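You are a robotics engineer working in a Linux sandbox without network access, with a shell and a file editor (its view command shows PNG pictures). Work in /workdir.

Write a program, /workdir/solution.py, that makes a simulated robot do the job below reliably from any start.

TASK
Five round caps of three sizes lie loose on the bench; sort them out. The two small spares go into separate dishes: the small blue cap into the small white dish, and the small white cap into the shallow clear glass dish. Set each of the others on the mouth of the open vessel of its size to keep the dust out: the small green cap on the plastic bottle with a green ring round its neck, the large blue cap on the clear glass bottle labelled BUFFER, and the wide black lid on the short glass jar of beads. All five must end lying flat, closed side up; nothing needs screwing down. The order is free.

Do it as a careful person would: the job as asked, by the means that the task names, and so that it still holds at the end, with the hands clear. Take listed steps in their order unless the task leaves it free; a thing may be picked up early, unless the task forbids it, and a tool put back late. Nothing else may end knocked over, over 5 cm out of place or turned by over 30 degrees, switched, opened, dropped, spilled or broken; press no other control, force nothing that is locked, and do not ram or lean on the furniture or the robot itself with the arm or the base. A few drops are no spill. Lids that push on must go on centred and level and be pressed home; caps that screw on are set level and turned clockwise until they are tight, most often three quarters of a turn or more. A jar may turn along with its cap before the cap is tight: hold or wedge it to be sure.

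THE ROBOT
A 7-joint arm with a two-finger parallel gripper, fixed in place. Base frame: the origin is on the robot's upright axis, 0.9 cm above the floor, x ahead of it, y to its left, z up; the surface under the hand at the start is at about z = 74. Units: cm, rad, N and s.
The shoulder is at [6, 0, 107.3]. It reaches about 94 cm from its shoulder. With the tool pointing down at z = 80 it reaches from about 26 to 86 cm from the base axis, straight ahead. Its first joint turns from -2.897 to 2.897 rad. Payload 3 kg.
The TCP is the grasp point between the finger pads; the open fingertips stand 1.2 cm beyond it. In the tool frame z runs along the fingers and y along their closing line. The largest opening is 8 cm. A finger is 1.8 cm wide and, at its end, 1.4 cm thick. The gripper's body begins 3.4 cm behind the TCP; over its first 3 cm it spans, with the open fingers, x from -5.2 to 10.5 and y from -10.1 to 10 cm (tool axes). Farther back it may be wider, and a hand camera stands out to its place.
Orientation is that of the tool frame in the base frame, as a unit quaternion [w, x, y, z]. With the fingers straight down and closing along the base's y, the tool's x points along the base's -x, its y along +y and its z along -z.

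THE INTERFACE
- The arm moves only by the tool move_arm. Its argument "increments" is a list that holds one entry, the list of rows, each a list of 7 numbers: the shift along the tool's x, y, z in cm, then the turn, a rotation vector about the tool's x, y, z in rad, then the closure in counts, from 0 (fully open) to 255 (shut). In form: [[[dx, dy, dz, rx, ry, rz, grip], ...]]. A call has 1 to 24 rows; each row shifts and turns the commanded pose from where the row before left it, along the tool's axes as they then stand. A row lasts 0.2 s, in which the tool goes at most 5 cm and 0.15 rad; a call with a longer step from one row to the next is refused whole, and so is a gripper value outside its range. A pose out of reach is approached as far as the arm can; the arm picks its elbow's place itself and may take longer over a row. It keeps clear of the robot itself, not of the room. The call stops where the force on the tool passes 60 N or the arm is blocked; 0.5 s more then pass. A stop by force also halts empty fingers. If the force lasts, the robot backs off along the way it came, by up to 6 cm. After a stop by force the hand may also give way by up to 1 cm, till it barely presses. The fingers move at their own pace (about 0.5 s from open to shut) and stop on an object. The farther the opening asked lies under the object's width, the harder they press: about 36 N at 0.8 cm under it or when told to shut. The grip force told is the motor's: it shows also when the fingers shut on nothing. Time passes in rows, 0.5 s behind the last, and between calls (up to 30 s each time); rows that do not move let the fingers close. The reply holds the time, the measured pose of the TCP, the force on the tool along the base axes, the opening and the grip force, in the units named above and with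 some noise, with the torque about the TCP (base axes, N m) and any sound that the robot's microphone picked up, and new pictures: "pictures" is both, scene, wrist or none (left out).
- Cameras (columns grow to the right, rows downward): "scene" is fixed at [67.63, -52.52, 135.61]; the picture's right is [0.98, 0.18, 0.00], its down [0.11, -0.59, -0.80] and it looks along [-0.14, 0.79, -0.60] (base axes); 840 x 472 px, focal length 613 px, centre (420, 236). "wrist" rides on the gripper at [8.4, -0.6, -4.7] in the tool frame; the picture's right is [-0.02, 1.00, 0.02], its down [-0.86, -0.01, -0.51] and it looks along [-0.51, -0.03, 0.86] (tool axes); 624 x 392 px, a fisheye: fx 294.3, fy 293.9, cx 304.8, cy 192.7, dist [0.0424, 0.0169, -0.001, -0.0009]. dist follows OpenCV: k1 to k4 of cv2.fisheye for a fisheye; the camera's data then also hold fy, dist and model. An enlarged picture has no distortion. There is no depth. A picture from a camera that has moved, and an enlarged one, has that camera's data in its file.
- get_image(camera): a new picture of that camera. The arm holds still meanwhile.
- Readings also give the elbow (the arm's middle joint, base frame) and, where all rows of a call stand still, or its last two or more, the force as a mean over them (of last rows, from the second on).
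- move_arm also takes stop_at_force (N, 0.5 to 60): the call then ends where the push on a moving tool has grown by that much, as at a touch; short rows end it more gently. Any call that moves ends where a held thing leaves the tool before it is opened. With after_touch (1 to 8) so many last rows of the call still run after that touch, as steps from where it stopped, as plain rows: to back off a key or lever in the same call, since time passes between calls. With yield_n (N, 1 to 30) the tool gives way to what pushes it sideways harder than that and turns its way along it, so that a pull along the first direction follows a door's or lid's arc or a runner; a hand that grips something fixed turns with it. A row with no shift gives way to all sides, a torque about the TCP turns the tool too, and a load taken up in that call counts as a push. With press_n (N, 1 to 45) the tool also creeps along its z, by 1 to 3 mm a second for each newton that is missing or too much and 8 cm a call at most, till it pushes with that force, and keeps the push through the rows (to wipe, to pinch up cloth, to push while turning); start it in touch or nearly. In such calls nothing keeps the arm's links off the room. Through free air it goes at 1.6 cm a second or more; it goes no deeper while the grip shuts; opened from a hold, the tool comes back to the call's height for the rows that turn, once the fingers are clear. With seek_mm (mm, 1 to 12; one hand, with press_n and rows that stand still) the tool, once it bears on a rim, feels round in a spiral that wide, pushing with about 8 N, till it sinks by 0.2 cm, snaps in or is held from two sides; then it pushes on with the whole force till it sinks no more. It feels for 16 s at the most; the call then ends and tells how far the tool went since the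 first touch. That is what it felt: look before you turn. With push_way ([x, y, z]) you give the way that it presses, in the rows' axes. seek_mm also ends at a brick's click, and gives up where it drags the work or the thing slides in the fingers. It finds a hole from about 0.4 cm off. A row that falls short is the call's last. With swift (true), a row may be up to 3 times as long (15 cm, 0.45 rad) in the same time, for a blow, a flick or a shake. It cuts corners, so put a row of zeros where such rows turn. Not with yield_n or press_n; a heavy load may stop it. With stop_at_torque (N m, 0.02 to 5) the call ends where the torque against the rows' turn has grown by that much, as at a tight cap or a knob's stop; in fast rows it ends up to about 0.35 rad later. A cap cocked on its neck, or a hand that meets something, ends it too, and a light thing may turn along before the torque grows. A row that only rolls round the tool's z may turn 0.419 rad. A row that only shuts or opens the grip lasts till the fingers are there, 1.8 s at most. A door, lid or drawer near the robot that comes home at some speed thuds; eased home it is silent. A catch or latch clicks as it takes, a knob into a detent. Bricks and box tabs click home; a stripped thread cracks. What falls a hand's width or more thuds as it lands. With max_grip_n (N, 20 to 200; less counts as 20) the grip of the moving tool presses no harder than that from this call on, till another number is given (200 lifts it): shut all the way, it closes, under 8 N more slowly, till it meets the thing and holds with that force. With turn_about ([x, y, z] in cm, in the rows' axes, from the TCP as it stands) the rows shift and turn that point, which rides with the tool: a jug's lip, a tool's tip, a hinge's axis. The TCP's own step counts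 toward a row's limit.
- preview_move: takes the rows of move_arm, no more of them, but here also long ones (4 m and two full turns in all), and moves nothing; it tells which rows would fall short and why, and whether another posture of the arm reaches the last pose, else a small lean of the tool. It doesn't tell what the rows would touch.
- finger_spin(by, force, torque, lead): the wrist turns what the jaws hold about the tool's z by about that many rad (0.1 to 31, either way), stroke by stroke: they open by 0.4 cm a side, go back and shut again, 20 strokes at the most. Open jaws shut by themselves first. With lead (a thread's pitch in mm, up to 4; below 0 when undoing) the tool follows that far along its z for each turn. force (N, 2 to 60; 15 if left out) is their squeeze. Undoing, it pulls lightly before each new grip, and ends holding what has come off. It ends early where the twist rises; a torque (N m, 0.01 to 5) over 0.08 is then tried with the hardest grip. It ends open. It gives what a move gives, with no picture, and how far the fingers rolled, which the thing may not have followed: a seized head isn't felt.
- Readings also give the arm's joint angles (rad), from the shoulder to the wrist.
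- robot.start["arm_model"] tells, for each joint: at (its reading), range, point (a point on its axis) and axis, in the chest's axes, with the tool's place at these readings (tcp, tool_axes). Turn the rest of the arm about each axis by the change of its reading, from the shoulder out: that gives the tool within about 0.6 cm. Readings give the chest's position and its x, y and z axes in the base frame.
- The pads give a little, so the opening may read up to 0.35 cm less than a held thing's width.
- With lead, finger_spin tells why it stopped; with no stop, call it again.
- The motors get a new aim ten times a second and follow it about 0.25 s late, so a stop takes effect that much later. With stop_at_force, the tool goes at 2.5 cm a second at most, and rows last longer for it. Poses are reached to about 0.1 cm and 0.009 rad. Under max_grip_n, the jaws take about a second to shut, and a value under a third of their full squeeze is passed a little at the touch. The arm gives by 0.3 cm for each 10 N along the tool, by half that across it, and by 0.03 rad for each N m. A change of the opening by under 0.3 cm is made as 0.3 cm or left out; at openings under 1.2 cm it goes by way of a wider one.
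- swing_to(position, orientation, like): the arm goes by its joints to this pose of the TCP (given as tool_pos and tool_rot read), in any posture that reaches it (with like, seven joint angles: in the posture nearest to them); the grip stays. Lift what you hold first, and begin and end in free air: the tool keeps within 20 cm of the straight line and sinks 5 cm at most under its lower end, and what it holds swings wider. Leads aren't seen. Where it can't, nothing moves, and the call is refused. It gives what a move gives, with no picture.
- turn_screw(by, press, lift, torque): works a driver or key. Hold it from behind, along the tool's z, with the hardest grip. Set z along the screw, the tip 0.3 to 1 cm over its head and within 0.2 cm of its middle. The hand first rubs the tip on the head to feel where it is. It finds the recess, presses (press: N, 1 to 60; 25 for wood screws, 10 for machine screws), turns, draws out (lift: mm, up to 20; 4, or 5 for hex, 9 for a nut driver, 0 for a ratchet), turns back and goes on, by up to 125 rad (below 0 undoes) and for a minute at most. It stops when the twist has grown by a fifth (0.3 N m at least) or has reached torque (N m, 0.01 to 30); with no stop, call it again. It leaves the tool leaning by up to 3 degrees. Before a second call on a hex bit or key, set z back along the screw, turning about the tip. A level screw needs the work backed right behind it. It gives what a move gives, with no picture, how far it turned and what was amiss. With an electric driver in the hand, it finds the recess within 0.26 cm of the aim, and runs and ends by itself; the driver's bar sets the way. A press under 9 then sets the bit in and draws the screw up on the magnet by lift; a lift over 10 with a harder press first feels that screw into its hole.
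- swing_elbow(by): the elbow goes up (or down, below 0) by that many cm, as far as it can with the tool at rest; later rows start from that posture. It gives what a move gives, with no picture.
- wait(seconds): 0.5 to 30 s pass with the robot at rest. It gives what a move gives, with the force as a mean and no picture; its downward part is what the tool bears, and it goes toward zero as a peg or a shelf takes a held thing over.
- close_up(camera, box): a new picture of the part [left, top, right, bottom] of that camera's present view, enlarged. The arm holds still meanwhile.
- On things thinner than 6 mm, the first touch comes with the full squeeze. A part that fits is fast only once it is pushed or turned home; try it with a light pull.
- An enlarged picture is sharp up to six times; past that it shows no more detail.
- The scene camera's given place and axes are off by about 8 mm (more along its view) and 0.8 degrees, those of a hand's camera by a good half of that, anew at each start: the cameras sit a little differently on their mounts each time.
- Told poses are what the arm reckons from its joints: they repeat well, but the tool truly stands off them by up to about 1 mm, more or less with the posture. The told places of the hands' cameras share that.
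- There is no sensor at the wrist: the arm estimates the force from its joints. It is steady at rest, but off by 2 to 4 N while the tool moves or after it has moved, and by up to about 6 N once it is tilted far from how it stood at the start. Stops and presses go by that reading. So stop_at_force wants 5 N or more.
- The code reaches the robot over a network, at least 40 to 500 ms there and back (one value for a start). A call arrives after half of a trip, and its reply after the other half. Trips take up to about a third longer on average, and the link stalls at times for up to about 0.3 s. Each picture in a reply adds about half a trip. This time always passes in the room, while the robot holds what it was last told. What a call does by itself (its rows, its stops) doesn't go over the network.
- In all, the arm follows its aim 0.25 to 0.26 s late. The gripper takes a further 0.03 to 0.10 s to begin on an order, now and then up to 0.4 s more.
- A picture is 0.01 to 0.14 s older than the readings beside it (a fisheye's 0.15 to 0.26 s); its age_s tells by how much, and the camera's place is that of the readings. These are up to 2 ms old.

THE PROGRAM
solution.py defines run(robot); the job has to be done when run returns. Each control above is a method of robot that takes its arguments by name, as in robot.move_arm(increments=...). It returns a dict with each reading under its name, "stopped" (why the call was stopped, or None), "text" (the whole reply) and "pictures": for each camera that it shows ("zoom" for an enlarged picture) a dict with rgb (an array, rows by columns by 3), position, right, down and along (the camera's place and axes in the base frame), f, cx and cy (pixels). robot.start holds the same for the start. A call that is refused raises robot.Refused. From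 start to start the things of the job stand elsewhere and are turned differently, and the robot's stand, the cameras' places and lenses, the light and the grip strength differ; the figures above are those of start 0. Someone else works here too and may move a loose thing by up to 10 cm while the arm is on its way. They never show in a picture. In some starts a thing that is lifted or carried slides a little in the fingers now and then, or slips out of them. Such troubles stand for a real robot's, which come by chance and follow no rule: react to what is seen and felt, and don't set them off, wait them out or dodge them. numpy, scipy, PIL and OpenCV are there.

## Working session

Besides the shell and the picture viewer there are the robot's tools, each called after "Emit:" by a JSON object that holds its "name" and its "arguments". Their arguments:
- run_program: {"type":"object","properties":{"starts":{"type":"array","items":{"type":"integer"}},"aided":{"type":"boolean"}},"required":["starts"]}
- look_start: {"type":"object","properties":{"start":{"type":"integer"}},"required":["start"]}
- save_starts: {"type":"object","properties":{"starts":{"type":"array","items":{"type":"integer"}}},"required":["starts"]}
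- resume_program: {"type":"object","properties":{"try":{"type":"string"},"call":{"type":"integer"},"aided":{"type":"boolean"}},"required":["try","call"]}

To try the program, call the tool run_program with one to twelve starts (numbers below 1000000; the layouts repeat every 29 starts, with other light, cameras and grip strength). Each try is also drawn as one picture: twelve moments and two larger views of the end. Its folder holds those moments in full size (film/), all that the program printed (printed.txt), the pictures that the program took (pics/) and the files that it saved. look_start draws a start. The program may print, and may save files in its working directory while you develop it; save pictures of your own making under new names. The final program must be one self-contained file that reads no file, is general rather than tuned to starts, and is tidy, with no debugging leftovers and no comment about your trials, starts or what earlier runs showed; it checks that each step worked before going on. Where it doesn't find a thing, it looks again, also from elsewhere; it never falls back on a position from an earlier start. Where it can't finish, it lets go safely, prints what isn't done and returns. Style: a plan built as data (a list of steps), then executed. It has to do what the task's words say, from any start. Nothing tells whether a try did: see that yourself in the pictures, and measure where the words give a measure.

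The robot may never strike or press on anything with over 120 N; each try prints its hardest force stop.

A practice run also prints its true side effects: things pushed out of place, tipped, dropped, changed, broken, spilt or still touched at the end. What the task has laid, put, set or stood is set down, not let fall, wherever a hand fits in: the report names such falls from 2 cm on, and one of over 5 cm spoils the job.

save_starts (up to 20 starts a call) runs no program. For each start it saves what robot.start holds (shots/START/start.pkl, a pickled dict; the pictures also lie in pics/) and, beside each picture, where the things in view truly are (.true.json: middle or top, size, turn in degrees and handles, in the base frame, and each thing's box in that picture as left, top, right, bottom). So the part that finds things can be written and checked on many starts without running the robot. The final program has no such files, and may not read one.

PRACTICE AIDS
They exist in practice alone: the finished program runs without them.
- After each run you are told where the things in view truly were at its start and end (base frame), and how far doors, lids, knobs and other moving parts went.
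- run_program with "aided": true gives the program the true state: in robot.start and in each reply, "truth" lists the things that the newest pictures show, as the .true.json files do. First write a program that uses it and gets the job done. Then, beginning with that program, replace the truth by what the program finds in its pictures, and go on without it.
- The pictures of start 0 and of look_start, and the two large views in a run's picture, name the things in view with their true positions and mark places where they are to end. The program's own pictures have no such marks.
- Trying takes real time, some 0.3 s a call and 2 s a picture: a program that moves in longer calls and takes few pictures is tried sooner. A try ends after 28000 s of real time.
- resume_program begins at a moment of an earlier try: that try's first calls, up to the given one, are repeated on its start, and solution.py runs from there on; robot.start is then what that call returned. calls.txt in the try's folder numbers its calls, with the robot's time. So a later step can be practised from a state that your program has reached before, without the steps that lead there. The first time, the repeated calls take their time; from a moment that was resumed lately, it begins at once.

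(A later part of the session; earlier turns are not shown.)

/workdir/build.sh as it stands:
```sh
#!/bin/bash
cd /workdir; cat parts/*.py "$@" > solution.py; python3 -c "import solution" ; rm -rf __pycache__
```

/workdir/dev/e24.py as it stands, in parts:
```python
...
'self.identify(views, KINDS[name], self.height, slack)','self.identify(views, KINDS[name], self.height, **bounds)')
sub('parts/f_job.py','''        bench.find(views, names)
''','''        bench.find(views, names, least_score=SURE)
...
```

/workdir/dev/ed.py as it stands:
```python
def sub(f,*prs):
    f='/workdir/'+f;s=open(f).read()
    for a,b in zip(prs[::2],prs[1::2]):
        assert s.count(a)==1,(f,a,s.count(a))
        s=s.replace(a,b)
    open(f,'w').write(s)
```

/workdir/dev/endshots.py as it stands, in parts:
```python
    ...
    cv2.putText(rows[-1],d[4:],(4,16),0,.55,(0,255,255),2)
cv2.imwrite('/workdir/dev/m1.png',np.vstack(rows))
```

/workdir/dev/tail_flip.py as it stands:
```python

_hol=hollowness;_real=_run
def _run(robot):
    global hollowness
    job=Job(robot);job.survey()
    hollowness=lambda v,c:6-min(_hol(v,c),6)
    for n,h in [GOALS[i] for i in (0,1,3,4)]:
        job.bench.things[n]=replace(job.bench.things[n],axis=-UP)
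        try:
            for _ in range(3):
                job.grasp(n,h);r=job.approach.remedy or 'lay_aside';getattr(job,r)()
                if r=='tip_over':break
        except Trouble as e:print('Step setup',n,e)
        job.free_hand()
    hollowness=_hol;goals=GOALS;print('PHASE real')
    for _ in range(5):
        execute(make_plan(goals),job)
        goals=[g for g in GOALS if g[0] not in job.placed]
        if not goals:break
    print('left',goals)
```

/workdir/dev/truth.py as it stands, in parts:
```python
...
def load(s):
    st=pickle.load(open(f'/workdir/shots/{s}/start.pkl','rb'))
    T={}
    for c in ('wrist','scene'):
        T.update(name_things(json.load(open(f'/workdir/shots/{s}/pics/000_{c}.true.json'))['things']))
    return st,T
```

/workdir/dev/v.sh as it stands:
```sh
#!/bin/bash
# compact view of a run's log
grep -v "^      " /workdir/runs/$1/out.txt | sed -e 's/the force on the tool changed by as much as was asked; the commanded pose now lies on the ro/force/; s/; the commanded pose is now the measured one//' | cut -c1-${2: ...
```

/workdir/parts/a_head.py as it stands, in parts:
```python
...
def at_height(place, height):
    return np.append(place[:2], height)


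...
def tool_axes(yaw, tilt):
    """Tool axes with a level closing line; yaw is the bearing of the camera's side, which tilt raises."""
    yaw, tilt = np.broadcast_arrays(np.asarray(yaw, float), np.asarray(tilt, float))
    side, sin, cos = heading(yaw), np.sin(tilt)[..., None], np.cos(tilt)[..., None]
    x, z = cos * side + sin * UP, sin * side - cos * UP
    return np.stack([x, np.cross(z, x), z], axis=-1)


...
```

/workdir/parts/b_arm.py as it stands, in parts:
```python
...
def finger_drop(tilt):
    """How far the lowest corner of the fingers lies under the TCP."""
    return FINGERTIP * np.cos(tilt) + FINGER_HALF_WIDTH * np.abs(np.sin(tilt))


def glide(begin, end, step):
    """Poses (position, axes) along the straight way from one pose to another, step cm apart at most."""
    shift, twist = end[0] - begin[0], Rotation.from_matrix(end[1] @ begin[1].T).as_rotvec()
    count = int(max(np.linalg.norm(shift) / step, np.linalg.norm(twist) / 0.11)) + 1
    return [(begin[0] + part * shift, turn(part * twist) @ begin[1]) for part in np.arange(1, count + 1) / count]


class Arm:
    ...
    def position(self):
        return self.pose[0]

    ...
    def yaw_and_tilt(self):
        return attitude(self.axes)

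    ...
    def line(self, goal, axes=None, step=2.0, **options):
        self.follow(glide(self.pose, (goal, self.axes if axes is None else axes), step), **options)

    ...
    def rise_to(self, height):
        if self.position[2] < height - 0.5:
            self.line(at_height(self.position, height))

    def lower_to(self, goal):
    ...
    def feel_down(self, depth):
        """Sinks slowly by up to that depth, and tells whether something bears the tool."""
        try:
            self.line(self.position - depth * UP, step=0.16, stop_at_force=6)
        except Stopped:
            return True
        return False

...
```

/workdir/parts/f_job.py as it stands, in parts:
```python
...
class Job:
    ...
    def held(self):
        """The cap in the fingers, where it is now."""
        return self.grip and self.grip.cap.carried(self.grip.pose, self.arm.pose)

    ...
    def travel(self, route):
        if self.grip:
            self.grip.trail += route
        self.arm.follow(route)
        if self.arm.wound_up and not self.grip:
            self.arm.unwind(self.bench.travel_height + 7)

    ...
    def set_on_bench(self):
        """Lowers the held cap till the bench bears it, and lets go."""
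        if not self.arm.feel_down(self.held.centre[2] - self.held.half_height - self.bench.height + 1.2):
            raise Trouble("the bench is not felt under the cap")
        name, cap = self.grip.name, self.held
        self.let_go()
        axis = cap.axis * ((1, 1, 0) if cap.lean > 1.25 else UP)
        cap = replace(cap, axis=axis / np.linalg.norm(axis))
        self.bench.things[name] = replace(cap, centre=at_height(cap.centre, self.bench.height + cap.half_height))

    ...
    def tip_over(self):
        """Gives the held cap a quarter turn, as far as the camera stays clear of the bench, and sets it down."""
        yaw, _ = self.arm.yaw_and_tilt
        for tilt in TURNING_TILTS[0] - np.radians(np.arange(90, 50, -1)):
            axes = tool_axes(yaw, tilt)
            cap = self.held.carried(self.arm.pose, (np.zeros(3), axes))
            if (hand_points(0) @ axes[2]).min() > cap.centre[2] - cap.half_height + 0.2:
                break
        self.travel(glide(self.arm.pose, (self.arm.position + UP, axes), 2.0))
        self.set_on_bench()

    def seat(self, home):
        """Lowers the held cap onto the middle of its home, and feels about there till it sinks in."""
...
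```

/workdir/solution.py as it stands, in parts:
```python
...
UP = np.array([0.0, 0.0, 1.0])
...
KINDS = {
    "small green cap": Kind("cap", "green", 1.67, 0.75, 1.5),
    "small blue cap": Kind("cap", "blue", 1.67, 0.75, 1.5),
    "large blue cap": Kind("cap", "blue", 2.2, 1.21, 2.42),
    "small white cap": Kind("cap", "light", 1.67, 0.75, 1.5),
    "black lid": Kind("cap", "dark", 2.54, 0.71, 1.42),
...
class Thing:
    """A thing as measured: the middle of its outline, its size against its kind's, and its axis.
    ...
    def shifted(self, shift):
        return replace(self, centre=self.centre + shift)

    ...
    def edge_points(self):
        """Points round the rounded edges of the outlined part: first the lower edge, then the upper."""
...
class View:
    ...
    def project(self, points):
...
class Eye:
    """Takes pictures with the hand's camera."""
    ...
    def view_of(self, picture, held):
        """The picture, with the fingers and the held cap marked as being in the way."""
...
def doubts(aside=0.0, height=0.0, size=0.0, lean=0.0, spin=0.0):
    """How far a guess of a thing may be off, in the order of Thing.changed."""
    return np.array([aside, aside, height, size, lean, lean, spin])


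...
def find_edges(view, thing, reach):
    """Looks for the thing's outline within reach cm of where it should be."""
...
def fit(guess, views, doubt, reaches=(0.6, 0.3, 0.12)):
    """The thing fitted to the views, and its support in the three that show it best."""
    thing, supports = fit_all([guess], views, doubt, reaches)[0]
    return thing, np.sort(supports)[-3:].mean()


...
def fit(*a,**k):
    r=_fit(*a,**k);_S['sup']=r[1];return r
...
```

```bash
cd /workdir && ./build.sh dev/tail.py dev/tail_flip.py
```

```text
(no output)
```

Emit:
{"name": "run_program", "arguments": {"starts": [5022,5033], "aided": true}}

```text
start 5022: the program ran to its end; ended at 1273 s after 778 calls; force stops 0; side effects: none; picture: runs/042_start5022/film.png
truly, at the start (base frame, cm): bottle cap middle [66.0, 2.2, 85.2], turned -95.0 degrees; weighing dish middle [79.0, 12.4, 85.6], turned 29.0 degrees; bottle cap middle [33.9, 30.4, 85.2], turned -49.0 degrees; petri dish middle [9.0, 56.8, 85.1], turned 156.0 degrees; bottle cap middle [42.2, 34.4, 85.2], turned -85.0 degrees; sample bottle middle [61.2, 57.0, 92.7], turned -173.0 degrees; cap middle [46.1, 18.7, 85.7], turned -88.0 degrees; lab bottle middle [50.8, 36.4, 91.5], turned 56.0 degrees; jar lid middle [61.3, 19.7, 85.2], turned 7.0 degrees; bead jar middle [71.0, 22.1, 89.3], turned 41.0 degrees
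truly, at the end (base frame, cm): bottle cap middle [79.0, 12.2, 85.6], turned 121.0 degrees; weighing dish middle [79.0, 12.4, 85.6], turned 29.0 degrees; bottle cap middle [8.9, 56.9, 85.6], turned 55.0 degrees; petri dish middle [9.0, 56.8, 85.1], turned 156.0 degrees; bottle cap middle [33.9, 48.5, 86.3], turned -99.0 degrees; sample bottle middle [61.2, 57.0, 92.7], turned -173.0 degrees; cap middle [45.3, 19.0, 86.9], turned 108.0 degrees; lab bottle middle [50.8, 36.4, 91.5], turned 56.0 degrees; jar lid middle [71.1, 22.2, 94.1], turned -2.0 degrees; bead jar middle [71.1, 22.2, 89.3], turned 41.0 degrees; lab beaker middle [73.5, 36.8, 89.2], turned 9.0 degrees; conical flask middle [84.6, 24.6, 92.5], turned -15.0 degrees; lab beaker middle [72.5, 47.8, 89.2], turned 57.0 degrees
truly, parts that move: stirrer plate heat dial turns from 270 (shut) to 0 (open) degrees: 270 at the start, 270 to 270 on the way, 270 at the end; stirrer plate stir dial turns from 0 (shut) to 180 (open) degrees: 0 at the start, 0 to 0 on the way, 0 at the end; lab balance tare button slides from 0 (shut) to 2 (open) mm: -0 at the start, -0 to -0 on the way, -0 at the end; lab balance side door slides from 0 (shut) to 114 (open) mm: 0 at the start, 0 to 0 on the way, 0 at the end
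Step 'take large blue cap' failed: no attitude of the hand reaches there
Step 'take small green cap' failed: the arm fell short of its aim
Step 'confirm black lid' failed: the arm fell short of its aim
Step 'confirm small white cap' failed: the arm fell short of its aim
Step 'confirm small blue cap' failed: the arm fell short of its aim
Step 'withdraw' failed: the arm fell short of its aim
left [('large blue cap', 'buffer bottle'), ('small green cap', 'plastic bottle')]

start 5033: the program ran to its end; ended at 245 s after 152 calls; force stops 0; side effects: sample/cap is still touched; picture: runs/042_start5033/film.png
truly, at the start (base frame, cm): bottle cap middle [60.4, -4.4, 74.8], turned -59.0 degrees; weighing dish middle [61.5, -30.1, 75.1], turned -137.0 degrees; bottle cap middle [63.1, 27.3, 74.8], turned -115.0 degrees; petri dish middle [52.1, 47.0, 74.7], turned 99.0 degrees; bottle cap middle [56.3, 24.0, 74.8], turned -112.0 degrees; sample bottle middle [83.1, 45.1, 81.4], turned -78.0 degrees; cap middle [63.8, 14.6, 75.3], turned -64.0 degrees; lab bottle middle [73.0, 32.3, 80.4], turned 162.0 degrees; jar lid middle [66.2, 6.3, 74.7], turned -109.0 degrees; bead jar middle [75.0, 5.5, 78.4], turned -170.0 degrees
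truly, at the end (base frame, cm): bottle cap middle [59.6, -2.9, 75.7], turned 6.0 degrees; weighing dish middle [61.5, -30.1, 75.1], turned -137.0 degrees; bottle cap middle [63.1, 27.2, 74.9], turned -115.0 degrees; petri dish middle [52.1, 47.0, 74.7], turned 99.0 degrees; bottle cap middle [56.3, 24.0, 74.8], turned -112.0 degrees; sample bottle middle [83.1, 45.1, 81.4], turned -78.0 degrees; cap middle [63.8, 14.6, 75.3], turned -64.0 degrees; lab bottle middle [73.0, 32.3, 80.4], turned 162.0 degrees; jar lid middle [66.2, 6.3, 74.7], turned -109.0 degrees; bead jar middle [75.0, 5.5, 78.4], turned -170.0 degrees; lab beaker middle [85.3, 21.6, 78.6], turned -2.0 degrees; lab beaker middle [84.5, 10.1, 78.6], turned -89.0 degrees; stirrer plate stir dial middle [99.5, 33.1, 78.6], turned to 0.0 degrees (shut 0.0, open 180.0); stirrer plate heat dial middle [98.5, 41.4, 78.6], turned to 270.0 degrees (shut 270.0, open 0.0); conical flask middle [92.1, -6.2, 80.7], turned -84.0 degrees
truly, parts that move: top bench drawer slides from 0 (shut) to 441 (open) mm: 0 at the start, 0 to 0 on the way, 0 at the end; stirrer plate heat dial turns from 270 (shut) to 0 (open) degrees: 270 at the start, 270 to 270 on the way, 270 at the end; stirrer plate stir dial turns from 0 (shut) to 180 (open) degrees: 0 at the start, 0 to 0 on the way, 0 at the end
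Step setup small white cap the bench is not felt under the cap
<run_path>.Trouble: the bench is not felt under the cap
```

```bash
cd /workdir && ./build.sh; for r in runs/042_*; do echo $r; grep -E "PREVIEW|UNWIND|SWING|REFUSED|^Step|PHASE" $r/out.txt | cut -c1-200; done
```

```text
runs/042_start5022
PHASE real
   SWING [-1.03  0.19  0.96  1.89 -0.25  0.71 -2.98] [-0.14  0.12  0.02  1.89 -0.01  0.69 -3.13] dev [ 0.   -0.08 -1.47] [0.16 0.1  0.  ] 2.5 s
   UNWIND survey  [ 51.38  -5.24 113.33] [-2.    1.12  2.17  2.48 -1.16  1.21 -2.35] [-0.12 -0.54  0.    2.59 -0.01  0.64 -3.12] 10 s
   SWING [-0.78  0.29  1.25  1.9  -1.29  1.25 -1.29] [ 0.43  0.11 -0.09  1.92 -1.05  1.04 -1.37] dev [-0.01  0.   -3.62] [0.08 0.69 0.  ] 3.2 s
   UNWIND go_over  [ 60.49   8.66 107.23] [-0.91 -0.19  1.22  2.3  -1.    0.83 -1.24] [ 0.43 -0.06 -0.07  2.28 -1.16  0.97 -1.15] 8 s
   SWING [-1.24 -0.15  2.3   1.72  0.31  1.61  0.59] [0.97 0.11 0.15 1.72 0.21 1.58 0.67] dev [-0.57 -1.08  0.  ] [0.26 0.06 6.11] 4.8 s
   UNWIND go_over  [ 26.51  52.21 107.31] [-1.32 -0.27  2.36  1.77  0.39  1.49  0.52] [1.07 0.2  0.06 1.78 0.22 1.44 0.64] 8 s
   PREVIEW would fall short: row 4, 5, 6, 7, 8, 9, 10, 11, 12, 13, 14, 15, 16, 17, 18, 19, 20 (row 4: the arm would meet the robot's body; short by 1.1 cm and 0.0 rad; another posture of the arm reach
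   PREVIEW would fall short: row 4, 5, 6, 7, 8, 9, 10, 11, 12, 13, 14, 15, 16, 17, 18, 19, 20 (row 4: the arm would meet the robot's body; short by 1.1 cm and 0.0 rad; another posture of the arm reach
Step 'take large blue cap' failed: no attitude of the hand reaches there
Step 'take small green cap' failed: the arm fell short of its aim
Step 'confirm black lid' failed: the arm fell short of its aim
Step 'confirm small white cap' failed: the arm fell short of its aim
Step 'confirm small blue cap' failed: the arm fell short of its aim
Step 'withdraw' failed: the arm fell short of its aim
Step 'survey' failed: the arm fell short of its aim
Step 'take large blue cap' failed: the arm fell short of its aim
Step 'take small green cap' failed: the arm fell short of its aim
Step 'confirm black lid' failed: the arm fell short of its aim
Step 'confirm small white cap' failed: the arm fell short of its aim
Step 'confirm small blue cap' failed: the arm fell short of its aim
Step 'withdraw' failed: the arm fell short of its aim
Step 'survey' failed: the arm fell short of its aim
Step 'take large blue cap' failed: the arm fell short of its aim
Step 'take small green cap' failed: the arm fell short of its aim
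Step 'confirm black lid' failed: the arm fell short of its aim
Step 'confirm small white cap' failed: the arm fell short of its aim
Step 'confirm small blue cap' failed: the arm fell short of its aim
Step 'withdraw' failed: the arm fell short of its aim
Step 'survey' failed: the arm fell short of its aim
Step 'take large blue cap' failed: the arm fell short of its aim
Step 'take small green cap' failed: the arm fell short of its aim
Step 'confirm black lid' failed: the arm fell short of its aim
Step 'confirm small white cap' failed: the arm fell short of its aim
Step 'confirm small blue cap' failed: the arm fell short of its aim
Step 'withdraw' failed: the arm fell short of its aim
Step 'survey' failed: the arm fell short of its aim
Step 'take large blue cap' failed: the arm fell short of its aim
Step 'take small green cap' failed: the arm fell short of its aim
Step 'confirm black lid' failed: the arm fell short of its aim
Step 'confirm small white cap' failed: the arm fell short of its aim
Step 'confirm small blue cap' failed: the arm fell short of its aim
Step 'withdraw' failed: the arm fell short of its aim
runs/042_start5033
   SWING [ 2.76 -0.3  -2.02  2.26 -1.25  0.14 -2.16] [ 0.86  0.1  -0.02  2.4  -0.04 -0.06 -3.11] dev [-0.7  -0.01  0.  ] [ 0.08  1.27 10.47] 4.1 s
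   UNWIND survey  [ 52.61  52.28 100.82] [ 2.86 -0.84 -1.89  1.93 -1.54  0.56 -2.19] [ 0.81  0.34  0.02  2.07 -0.04  0.04 -3.12] 9 s
Step setup small white cap the bench is not felt under the cap
```

```bash
cd /workdir && dev/v.sh 042_start5033 200 | tail -42; echo ======; grep -n -B14 -A8 "PREVIEW" runs/042_start5022/out.txt | cut -c1-330 | head -50; grep -c . runs/042_start5022/calls.txt; sed -n 715,778p runs/042_start5022/calls.txt | awk '{printf "%s:%s ", $1,$4}'
```

```text
   elbow lack 6.4 forearm off 11.4 15.1 RAISED [ 13.62   8.56 137.87] [ 27.4   -4.68 131.5 ] [20.7, 2.1, 136.39] [0.   0.02 0.05] None [ 2.76 -0.3  -2.02  2.26 -1.25  0.14 -2.16] [ 0.84  0.1   0.    2
   SWING [ 2.76 -0.3  -2.02  2.26 -1.25  0.14 -2.16] [ 0.86  0.1  -0.02  2.4  -0.04 -0.06 -3.11] dev [-0.7  -0.01  0.  ] [ 0.08  1.27 10.47] 4.1 s
   UNWIND survey  [ 52.61  52.28 100.82] [ 2.86 -0.84 -1.89  1.93 -1.54  0.56 -2.19] [ 0.81  0.34  0.02  2.07 -0.04  0.04 -3.12] 9 s
   survey mount [ 0.23 -0.36 -0.21] [0.73 0.27 0.11] bench 74.04 scale 0.989 missing []
   approach bite 1.59 tilt 53 mark 1.49 tip_over shift None cpu 1
   elbow lack -0.0 forearm off 0.2 0.2
   go_over roll -1.64 tilt 53 mark 1.49
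   pinpoint blue [60.32 -4.34 74.91] s=0.957 lean=0.0 err [-0.08  0.06] z 0.11 tilt 0 sup [0.92] pic 25 hollow 5.67
   pinpoint blue [60.32 -4.36 75.02] s=0.972 lean=0.0 err [-0.08  0.04] z 0.22 tilt 0 sup [0.69 0.99] pic 26 hollow 5.65
   check_grip blue [60.28 -4.32 76.91] s=0.972 lean=0.1 err [-0.02 -0.02] z 0.11 tilt 0 local [-0.65  0.02  0.93] w 3.21 sup 0.98 pic 27
tip_over  | t=167 call 111 pic 28
   carry rows 14 mean 4.5 max 4.9
   STOP stopped in row 21: the force on the tool changed by as much as was asked; the commanded pose now lies on the r [60.25, -4.08, 76.27] [1.0, 0.2, 0.1] 3.21
   feel True 2.32
   clings False sup 0.11 truth {'centre': [59.7, -2.8, 75.7], 'tilt': 89}
   let_go at [60.28 -4.08 80.25]
   approach bite 1.40 tilt 20 mark 1.50 lay_aside shift None cpu 4
   elbow lack 1.0 forearm off 3.3 6.9
   go_over roll -2.25 tilt 20 mark 1.50
   pinpoint white [63.09 27.32 74.83] s=0.993 lean=0.0 err [-0.01  0.02] z 0.03 tilt 0 sup [0.99] pic 30 hollow 5.64
   pinpoint white [63.09 27.31 74.79] s=0.994 lean=0.0 err [-0.01  0.01] z -0.01 tilt 0 sup [0.97 0.97] pic 31 hollow 5.70
   check_grip white [63.32 27.25 75.83] s=0.994 lean=0.1 err [ 0.22 -0.05] z -0.87 tilt 0 local [-0.25 -0.    1.91] w 3.24 sup 0.70 pic 32
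lay_aside  | t=216 call 138 pic 33
   carry rows 12 mean 8.7 max 12.1
   elbow lack 2.3 forearm off 4.1 9.4 RAISED [ 23.86  18.15 127.73] [ 31.4    9.89 125.4 ] [28.1, 13.6, 127.09] [ 0.03 -0.03  0.  ] None [ 0.45  0.67  0.34  1.83 -0.78  0.84 -0.95] [ 0.82  0.64 -0.07 
   go_over roll -1.56 tilt 20 mark 1.58
   check_grip white [58.3  35.19 75.97] s=0.994 lean=0.3 err [-0.1  -0.01] z -1.33 tilt 0 local [-0.65  0.06  2.18] w 3.24 sup 0.65 pic 34
   feel False 1.92
Step setup small white cap the bench is not felt under the cap
   feel False 1.51
Traceback (most recent call last):
  File "solution.py", line 1676, in run
    try:_run(_Robot(robot))
  File "solution.py", line 1694, in _run
    job.free_hand()
    ~~~~~~~~~~~~~^^
  File "solution.py", line 1458, in free_hand
    self.set_on_bench()
    ~~~~~~~~~~~~~~~~~^^
  File "solution.py", line 1396, in set_on_bench
    raise Trouble("the bench is not felt under the cap")
<run_path>.Trouble: the bench is not felt under the cap
======
235-   pinpoint large [44.8  18.75 85.66] s=1.123 lean=0.0 err [-0.1  -0.05] z -0.04 tilt 180 sup [0.96] pic 158 hollow 8.17
236-   approach bite 2.47 tilt 53 mark 0.75 tip_over shift None cpu 1
237-   elbow lack -0.0 forearm off 0.1 0.4
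238-   go_over roll 0.12 tilt 53 mark 0.75
239-   pinpoint large [44.77 18.77 85.67] s=1.126 lean=0.0 err [-0.13 -0.03] z -0.03 tilt 180 sup [0.88] pic 160 hollow 9.93
240-   pinpoint large [44.83 18.73 85.75] s=1.119 lean=0.0 err [-0.07 -0.07] z 0.05 tilt 180 sup [0.6 1. ] pic 161 hollow 6.96
241-   check_grip large [44.82 18.74 87.74] s=1.119 lean=0.0 err [-0.08 -0.06] z 0.04 tilt 180 local [-0.07 -0.01  0.53] w 4.78 sup 1.00 pic 162
242-tip_over  | t=1222 call 736 pic 163
243-   carry rows 14 mean 4.4 max 4.8
244-   STOP stopped in row 14: the force on the tool changed by as much as was asked; the commanded pose now lies on the r [45.15, 18.81, 87.21] [-0.4, 0.5, -0.8] 4.78
245-   feel True 1.49
246-   clings False sup 0.06 truth {'centre': [45.3, 19.0, 86.9], 'tilt': 90}
247-   let_go at [45.1 18.8 91.2]
248-   approach bite 2.46 tilt 53 mark 1.13 tip_over shift None cpu 1
249:   PREVIEW would fall short: row 4, 5, 6, 7, 8, 9, 10, 11, 12, 13, 14, 15, 16, 17, 18, 19, 20 (row 4: the arm would meet the robot's body; short by 1.1 cm and 0.0 rad; another posture of the arm reaches the last pose)
250:   PREVIEW would fall short: row 4, 5, 6, 7, 8, 9, 10, 11, 12, 13, 14, 15, 16, 17, 18, 19, 20 (row 4: the arm would meet the robot's body; short by 1.1 cm and 0.0 rad; another posture of the arm reaches the last pose)
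251-Step 'take large blue cap' failed: no attitude of the hand reaches there
252-take green sample | t=1237 call 745 pic 164
253-Step 'take small green cap' failed: the arm fell short of its aim
254-confirm lid jar | t=1242 call 746 pic 164
255-Step 'confirm black lid' failed: the arm fell short of its aim
256-confirm white petri | t=1243 call 747 pic 164
257-Step 'confirm small white cap' failed: the arm fell short of its aim
258-confirm blue dish | t=1244 call 748 pic 164
778
715:get_image 716:move_arm 717:wait 718:close_up 719:preview_move 720:move_arm 721:wait 722:get_image 723:move_arm 724:wait 725:close_up 726:move_arm 727:move_arm 728:move_arm 729:wait 730:close_up 731:move_arm 732:move_arm 733:move_arm 734:move_arm 735:wait 736:close_up 737:move_arm 738:move_arm 739:move_arm 740:move_arm 741:wait 742:close_up 743:move_arm 744:preview_move 745:preview_move 746:move_arm 747:move_arm 748:move_arm 749:move_arm 750:move_arm 751:move_arm 752:move_arm 753:move_arm 754:move_arm 755:move_arm 756:move_arm 757:move_arm 758:move_arm 759:move_arm 760:move_arm 761:move_arm 762:move_arm 763:move_arm 764:move_arm 765:move_arm 766:move_arm 767:move_arm 768:move_arm 769:move_arm 770:move_arm 771:move_arm 772:move_arm 773:move_arm 774:move_arm 775:move_arm 776:move_arm 777:move_arm 778:move_arm 
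```

View /workdir/runs/042_start5022/film.png

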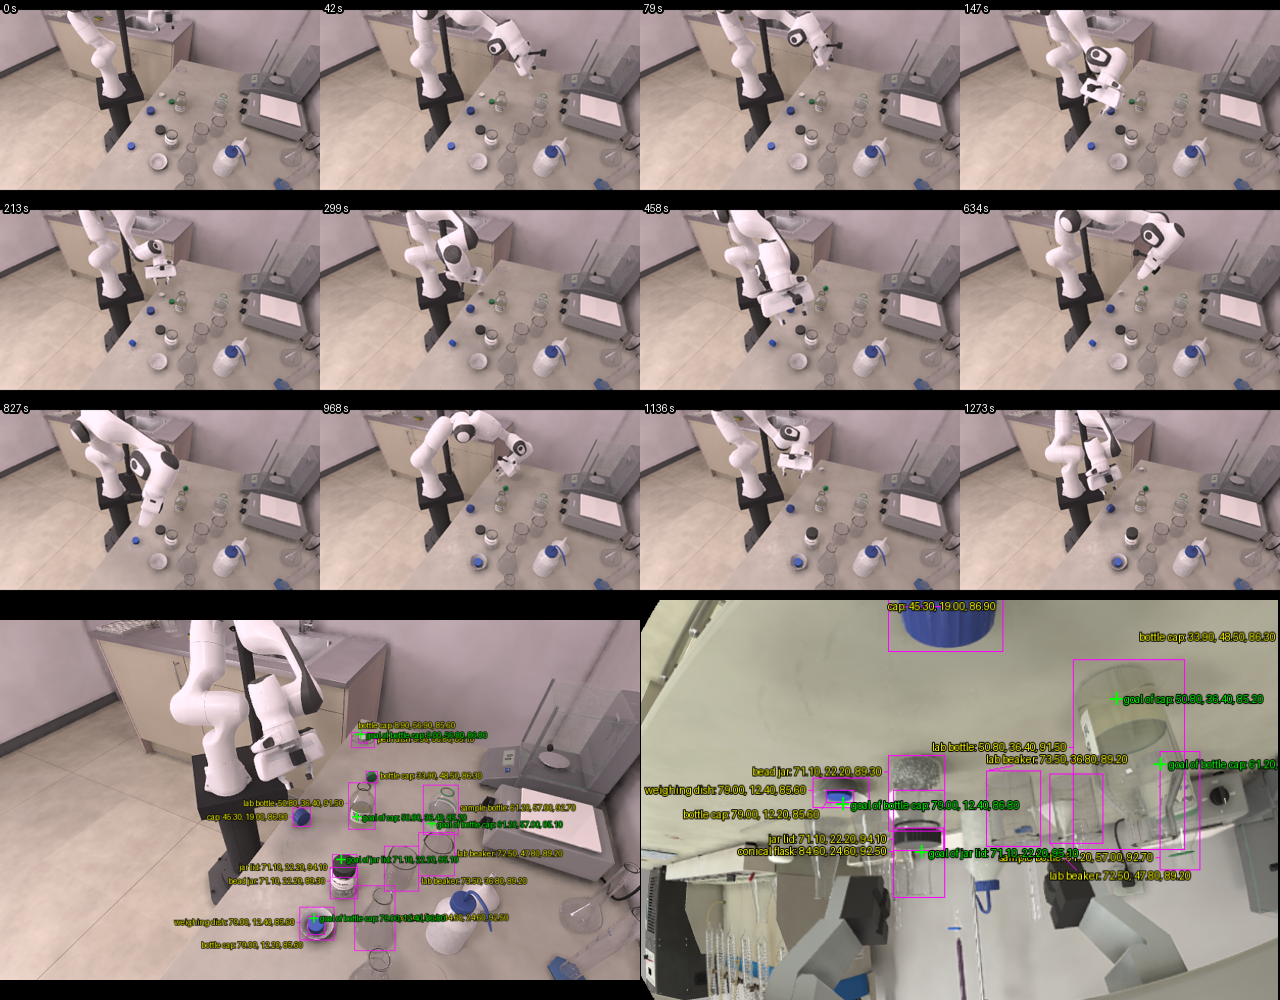

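```bash
cd /workdir && cat > dev/t22.py <<'E'
import sys,pickle;sys.path.insert(0,'/workdir');sys.dont_write_bytecode=True
from solution import *
np.set_printoptions(precision=2,suppress=True)
L=pickle.load(open('runs/042_start5033/log.pkl','rb'))
ims=[]
for i in (32,34):
    e=L[i];P=dict(e['pic']);P['rgb']=cv2.imdecode(P['rgb'],1)
    class A:pose=e['tool'];width=e['width']
    eye=Eye.__new__(Eye);eye.arm=A;eye.mount=e['mount'];v=eye.view_of(P,None)
    cap=Thing(KINDS['small white cap'],np.array(e['T']['white']['centre'])+[0,0,.04],.994);x,_,z=e['tool'][1].T
    im=v.rgb.copy()
    for way in (0, -UP, z, -x, x, -z, -2 * UP, 2 * z):
        t,s=fit(cap.shifted(.4*way),[v],doubts(aside=.25,height=.25),(.3,.2,.12));print(i,t.centre-cap.centre,round(s,2))
        if way is 0:
            E=find_edges(v,t,.12)
            for p in v.project(t.edge_points())[::6]:cv2.circle(im,tuple(p.astype(int)),1,(255,0,0),-1)
            for p in E.pixels:cv2.circle(im,tuple(p.astype(int)),2,(0,255,0),-1)
    im[v.usable==0]//=2
    ims+=[cv2.resize(a[...,::-1],(450,450)) for a in (v.rgb,im)]
cv2.imwrite('dev/m1.png',np.hstack(ims))
E
python3 dev/t22.py 2>&1 | grep -v -i "warn\|way is"
```

```text
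32 [-0.03  0.03 -0.  ] 0.96
32 [-0.03  0.03 -0.01] 0.58
32 [ 0.17 -0.02 -0.35] 0.17
32 [-0.1   0.05 -0.06] 0.91
32 [-0.03  0.02  0.  ] 0.96
32 [-0.03  0.03  0.  ] 0.81
32 [ 0.01 -0.09 -0.83] 0.19
32 [ 0.25 -0.05 -0.87] 0.29
34 [-0.12  0.01 -0.05] 0.92
34 [-0.12  0.01 -0.05] 0.95
34 [ 0.17  0.02 -0.21] 0.2
34 [-0.12  0.01 -0.05] 0.92
34 [-0.12  0.   -0.05] 0.92
34 [-0.12 -0.   -0.03] 0.82
34 [ 0.15 -0.03 -0.84] 0.11
34 [ 0.11 -0.21 -0.88] 0.29
```

View /workdir/dev/m1.png

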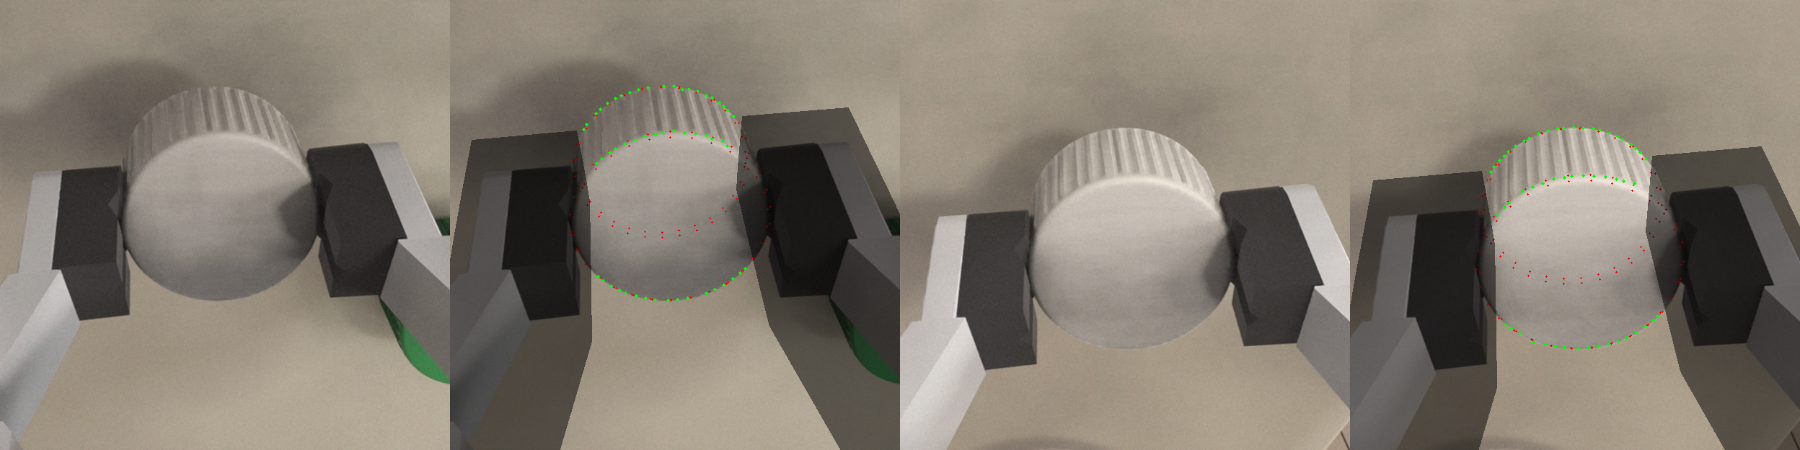

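```bash
cd /workdir && python3 - <<'E'
import sys;sys.path.insert(0,'dev')
from ed import sub
sub('parts/b_arm.py','''        if self.position[2] < height - 0.5:
            self.line(at_height(self.position, height))
''','''        """Goes straight up; a hand that leans toward its camera is set upright on the way."""
        yaw, tilt = self.yaw_and_tilt
        if self.position[2] < height - 0.5:
            self.line(at_height(self.position, height), tool_axes(yaw, max(tilt, 0.0)))
''')
sub('parts/f_job.py','''        self.travel(glide(self.arm.pose, (self.arm.position + UP, axes), 2.0))
        self.set_on_bench()
''','''        self.travel(glide(self.arm.pose, (self.arm.position + UP, axes), 2.0))
        self.set_on_bench()
        self.arm.rise_to(self.arm.position[2] + 2)
''','''        if not self.arm.feel_down(self.held.centre[2] - self.held.half_height - self.bench.height + 1.2):
''','''        fingertips = self.arm.position[2] - finger_drop(self.arm.yaw_and_tilt[1])
        if not self.arm.feel_down(max(fingertips, self.held.centre[2] - self.held.half_height) - self.bench.height + 1.2):
''')
E
./build.sh dev/tail.py dev/tail_flip.py
```

```text
(no output)
```

Emit:
{"name": "run_program", "arguments": {"starts": [5022,5033], "aided": true}}

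```text
start 5022: the program ran to its end; ended at 2076 s after 1308 calls; force stops 0; side effects: none; picture: runs/043_start5022/film.png
truly, at the start (base frame, cm): bottle cap middle [66.0, 2.2, 85.2], turned -95.0 degrees; weighing dish middle [79.0, 12.4, 85.6], turned 29.0 degrees; bottle cap middle [33.9, 30.4, 85.2], turned -49.0 degrees; petri dish middle [9.0, 56.8, 85.1], turned 156.0 degrees; bottle cap middle [42.2, 34.4, 85.2], turned -85.0 degrees; sample bottle middle [61.2, 57.0, 92.7], turned -173.0 degrees; cap middle [46.1, 18.7, 85.7], turned -88.0 degrees; lab bottle middle [50.8, 36.4, 91.5], turned 56.0 degrees; jar lid middle [61.3, 19.7, 85.2], turned 7.0 degrees; bead jar middle [71.0, 22.1, 89.3], turned 41.0 degrees
truly, at the end (base frame, cm): bottle cap middle [79.1, 12.4, 85.6], turned 123.0 degrees; weighing dish middle [79.0, 12.4, 85.6], turned 29.0 degrees; bottle cap middle [9.0, 56.8, 85.6], turned 2.0 degrees; petri dish middle [9.0, 56.8, 85.1], turned 156.0 degrees; bottle cap middle [61.3, 56.9, 100.8], turned 176.0 degrees; sample bottle middle [61.3, 56.9, 92.7], turned -173.0 degrees; cap middle [50.8, 36.5, 98.4], turned 52.0 degrees; lab bottle middle [50.8, 36.5, 91.5], turned 56.0 degrees; jar lid middle [71.0, 22.2, 94.1], turned -2.0 degrees; bead jar middle [71.0, 22.2, 89.3], turned 41.0 degrees; conical flask middle [84.6, 24.6, 92.5], turned -15.0 degrees; lab beaker middle [73.5, 36.8, 89.2], turned 9.0 degrees
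truly, parts that move: stirrer plate heat dial turns from 270 (shut) to 0 (open) degrees: 270 at the start, 270 to 270 on the way, 270 at the end; stirrer plate stir dial turns from 0 (shut) to 180 (open) degrees: 0 at the start, 0 to 0 on the way, 0 at the end; lab balance tare button slides from 0 (shut) to 2 (open) mm: -0 at the start, -0 to -0 on the way, -0 at the end; lab balance side door slides from 0 (shut) to 114 (open) mm: 0 at the start, 0 to 0 on the way, 0 at the end
Step 'take small white cap' failed: the small white cap is no longer where it was seen
left []

start 5033: the program ran to its end; ended at 1721 s after 1131 calls; force stops 0; side effects: none; picture: runs/043_start5033/film.png
truly, at the start (base frame, cm): bottle cap middle [60.4, -4.4, 74.8], turned -59.0 degrees; weighing dish middle [61.5, -30.1, 75.1], turned -137.0 degrees; bottle cap middle [63.1, 27.3, 74.8], turned -115.0 degrees; petri dish middle [52.1, 47.0, 74.7], turned 99.0 degrees; bottle cap middle [56.3, 24.0, 74.8], turned -112.0 degrees; sample bottle middle [83.1, 45.1, 81.4], turned -78.0 degrees; cap middle [63.8, 14.6, 75.3], turned -64.0 degrees; lab bottle middle [73.0, 32.3, 80.4], turned 162.0 degrees; jar lid middle [66.2, 6.3, 74.7], turned -109.0 degrees; bead jar middle [75.0, 5.5, 78.4], turned -170.0 degrees
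truly, at the end (base frame, cm): bottle cap middle [61.6, -30.1, 75.2], turned -118.0 degrees; weighing dish middle [61.5, -30.1, 75.1], turned -137.0 degrees; bottle cap middle [52.0, 47.2, 75.2], turned -95.0 degrees; petri dish middle [52.1, 46.9, 74.7], turned 99.0 degrees; bottle cap middle [83.1, 45.1, 88.6], turned 61.0 degrees; sample bottle middle [83.1, 45.1, 81.4], turned -78.0 degrees; cap middle [72.9, 32.4, 86.4], turned -174.0 degrees; lab bottle middle [72.9, 32.4, 80.4], turned 162.0 degrees; jar lid middle [75.0, 5.5, 82.6], turned -101.0 degrees; bead jar middle [75.0, 5.5, 78.4], turned -170.0 degrees
truly, parts that move: top bench drawer slides from 0 (shut) to 441 (open) mm: 0 at the start, 0 to 0 on the way, 0 at the end; stirrer plate heat dial turns from 270 (shut) to 0 (open) degrees: 270 at the start, 270 to 270 on the way, 270 at the end; stirrer plate stir dial turns from 0 (shut) to 180 (open) degrees: 0 at the start, 0 to 0 on the way, 0 at the end; lab balance tare button slides from 0 (shut) to 2 (open) mm: -0 at the start, -0 to -0 on the way, -0 at the end; lab balance side door slides from 0 (shut) to 100 (open) mm: 0 at the start, 0 to 0 on the way, 0 at the end
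Step setup small white cap the small white cap clings to a finger
Step 'take small blue cap' failed: the small blue cap is no longer where it was seen
Step 'take large blue cap' failed: the large blue cap is no longer where it was seen
left []
```

```bash
cd /workdir && ./build.sh; for r in runs/043_*; do echo $r; grep -E "PREVIEW|UNWIND|REFUSED|^Step|PHASE" $r/out.txt | cut -c1-160 | head -20; done
```

```text
runs/043_start5022
PHASE real
   UNWIND survey  [ 44.83  38.76 113.33] [-0.45 -0.09  1.3   1.95 -0.22  1.24 -1.46] [ 0.85 -0.03  0.03  1.95 -0.31  1.25 -1.4 ] 6 s
Step 'take small white cap' failed: the small white cap is no longer where it was seen
   UNWIND survey  [ 49.27  55.11 110.41] [ 2.86 -0.63 -1.81  1.91 -1.17  0.56 -2.39] [ 0.9   0.19  0.01  2.01 -0.02  0.24 -3.12] 9 s
   UNWIND go_over  [ 50.08  23.56 107.31] [-0.82  0.56  1.56  1.91 -0.52  1.62  0.18] [ 0.48  0.07  0.04  1.94 -0.07  1.48 -0.2 ] 8 s
runs/043_start5033
   UNWIND survey  [ 52.51  52.33 100.58] [ 2.86 -0.85 -1.89  1.93 -1.57  0.56 -2.17] [ 0.83  0.35  0.01  2.08 -0.03  0.03 -3.12] 9 s
Step setup small white cap the small white cap clings to a finger
PHASE real
   UNWIND survey  [ 50.08 -12.48 101.2 ] [-2.29  0.79  1.95  2.65 -1.24  0.71 -2.29] [-0.28 -0.33  0.    2.76  0.    0.26 -3.14] 9 s
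Step 'take small blue cap' failed: the small blue cap is no longer where it was seen
Step 'take large blue cap' failed: the large blue cap is no longer where it was seen
   UNWIND go_over  [51.48  5.04 95.15] [-1.23 -0.85  1.52  2.88 -0.29 -0.34 -1.81] [ 0.29 -0.15 -0.12  2.69 -1.94  0.56 -0.74] 12 s
   UNWIND go_over  [56.11 14.61 95.15] [-1.17  0.12  1.41  2.5  -0.58  0.32 -2.45] [ 0.28  0.01 -0.01  2.53 -0.28  0.27 -2.67] 7 s
   UNWIND confirm blue dish [ 53.65 -25.76  97.11] [-2.06  0.42  1.47  2.44 -1.16  0.35 -2.3 ] [-0.48  0.01 -0.01  2.55  0.02  0.1  -3.16] 8 s
```

```bash
cd /workdir && cp solution.py dev/old/solution_v9.py && tail -5 solution.py && grep -c "development wrapper" solution.py
```

```text
        goals = [(cap, home) for cap, home in GOALS if cap not in job.placed]
        if not goals:
            print("All five caps are sorted.")
            return
    print("Not done: " + "; ".join(f"the {cap} is not on or in the {home}" for cap, home in goals))
0
```

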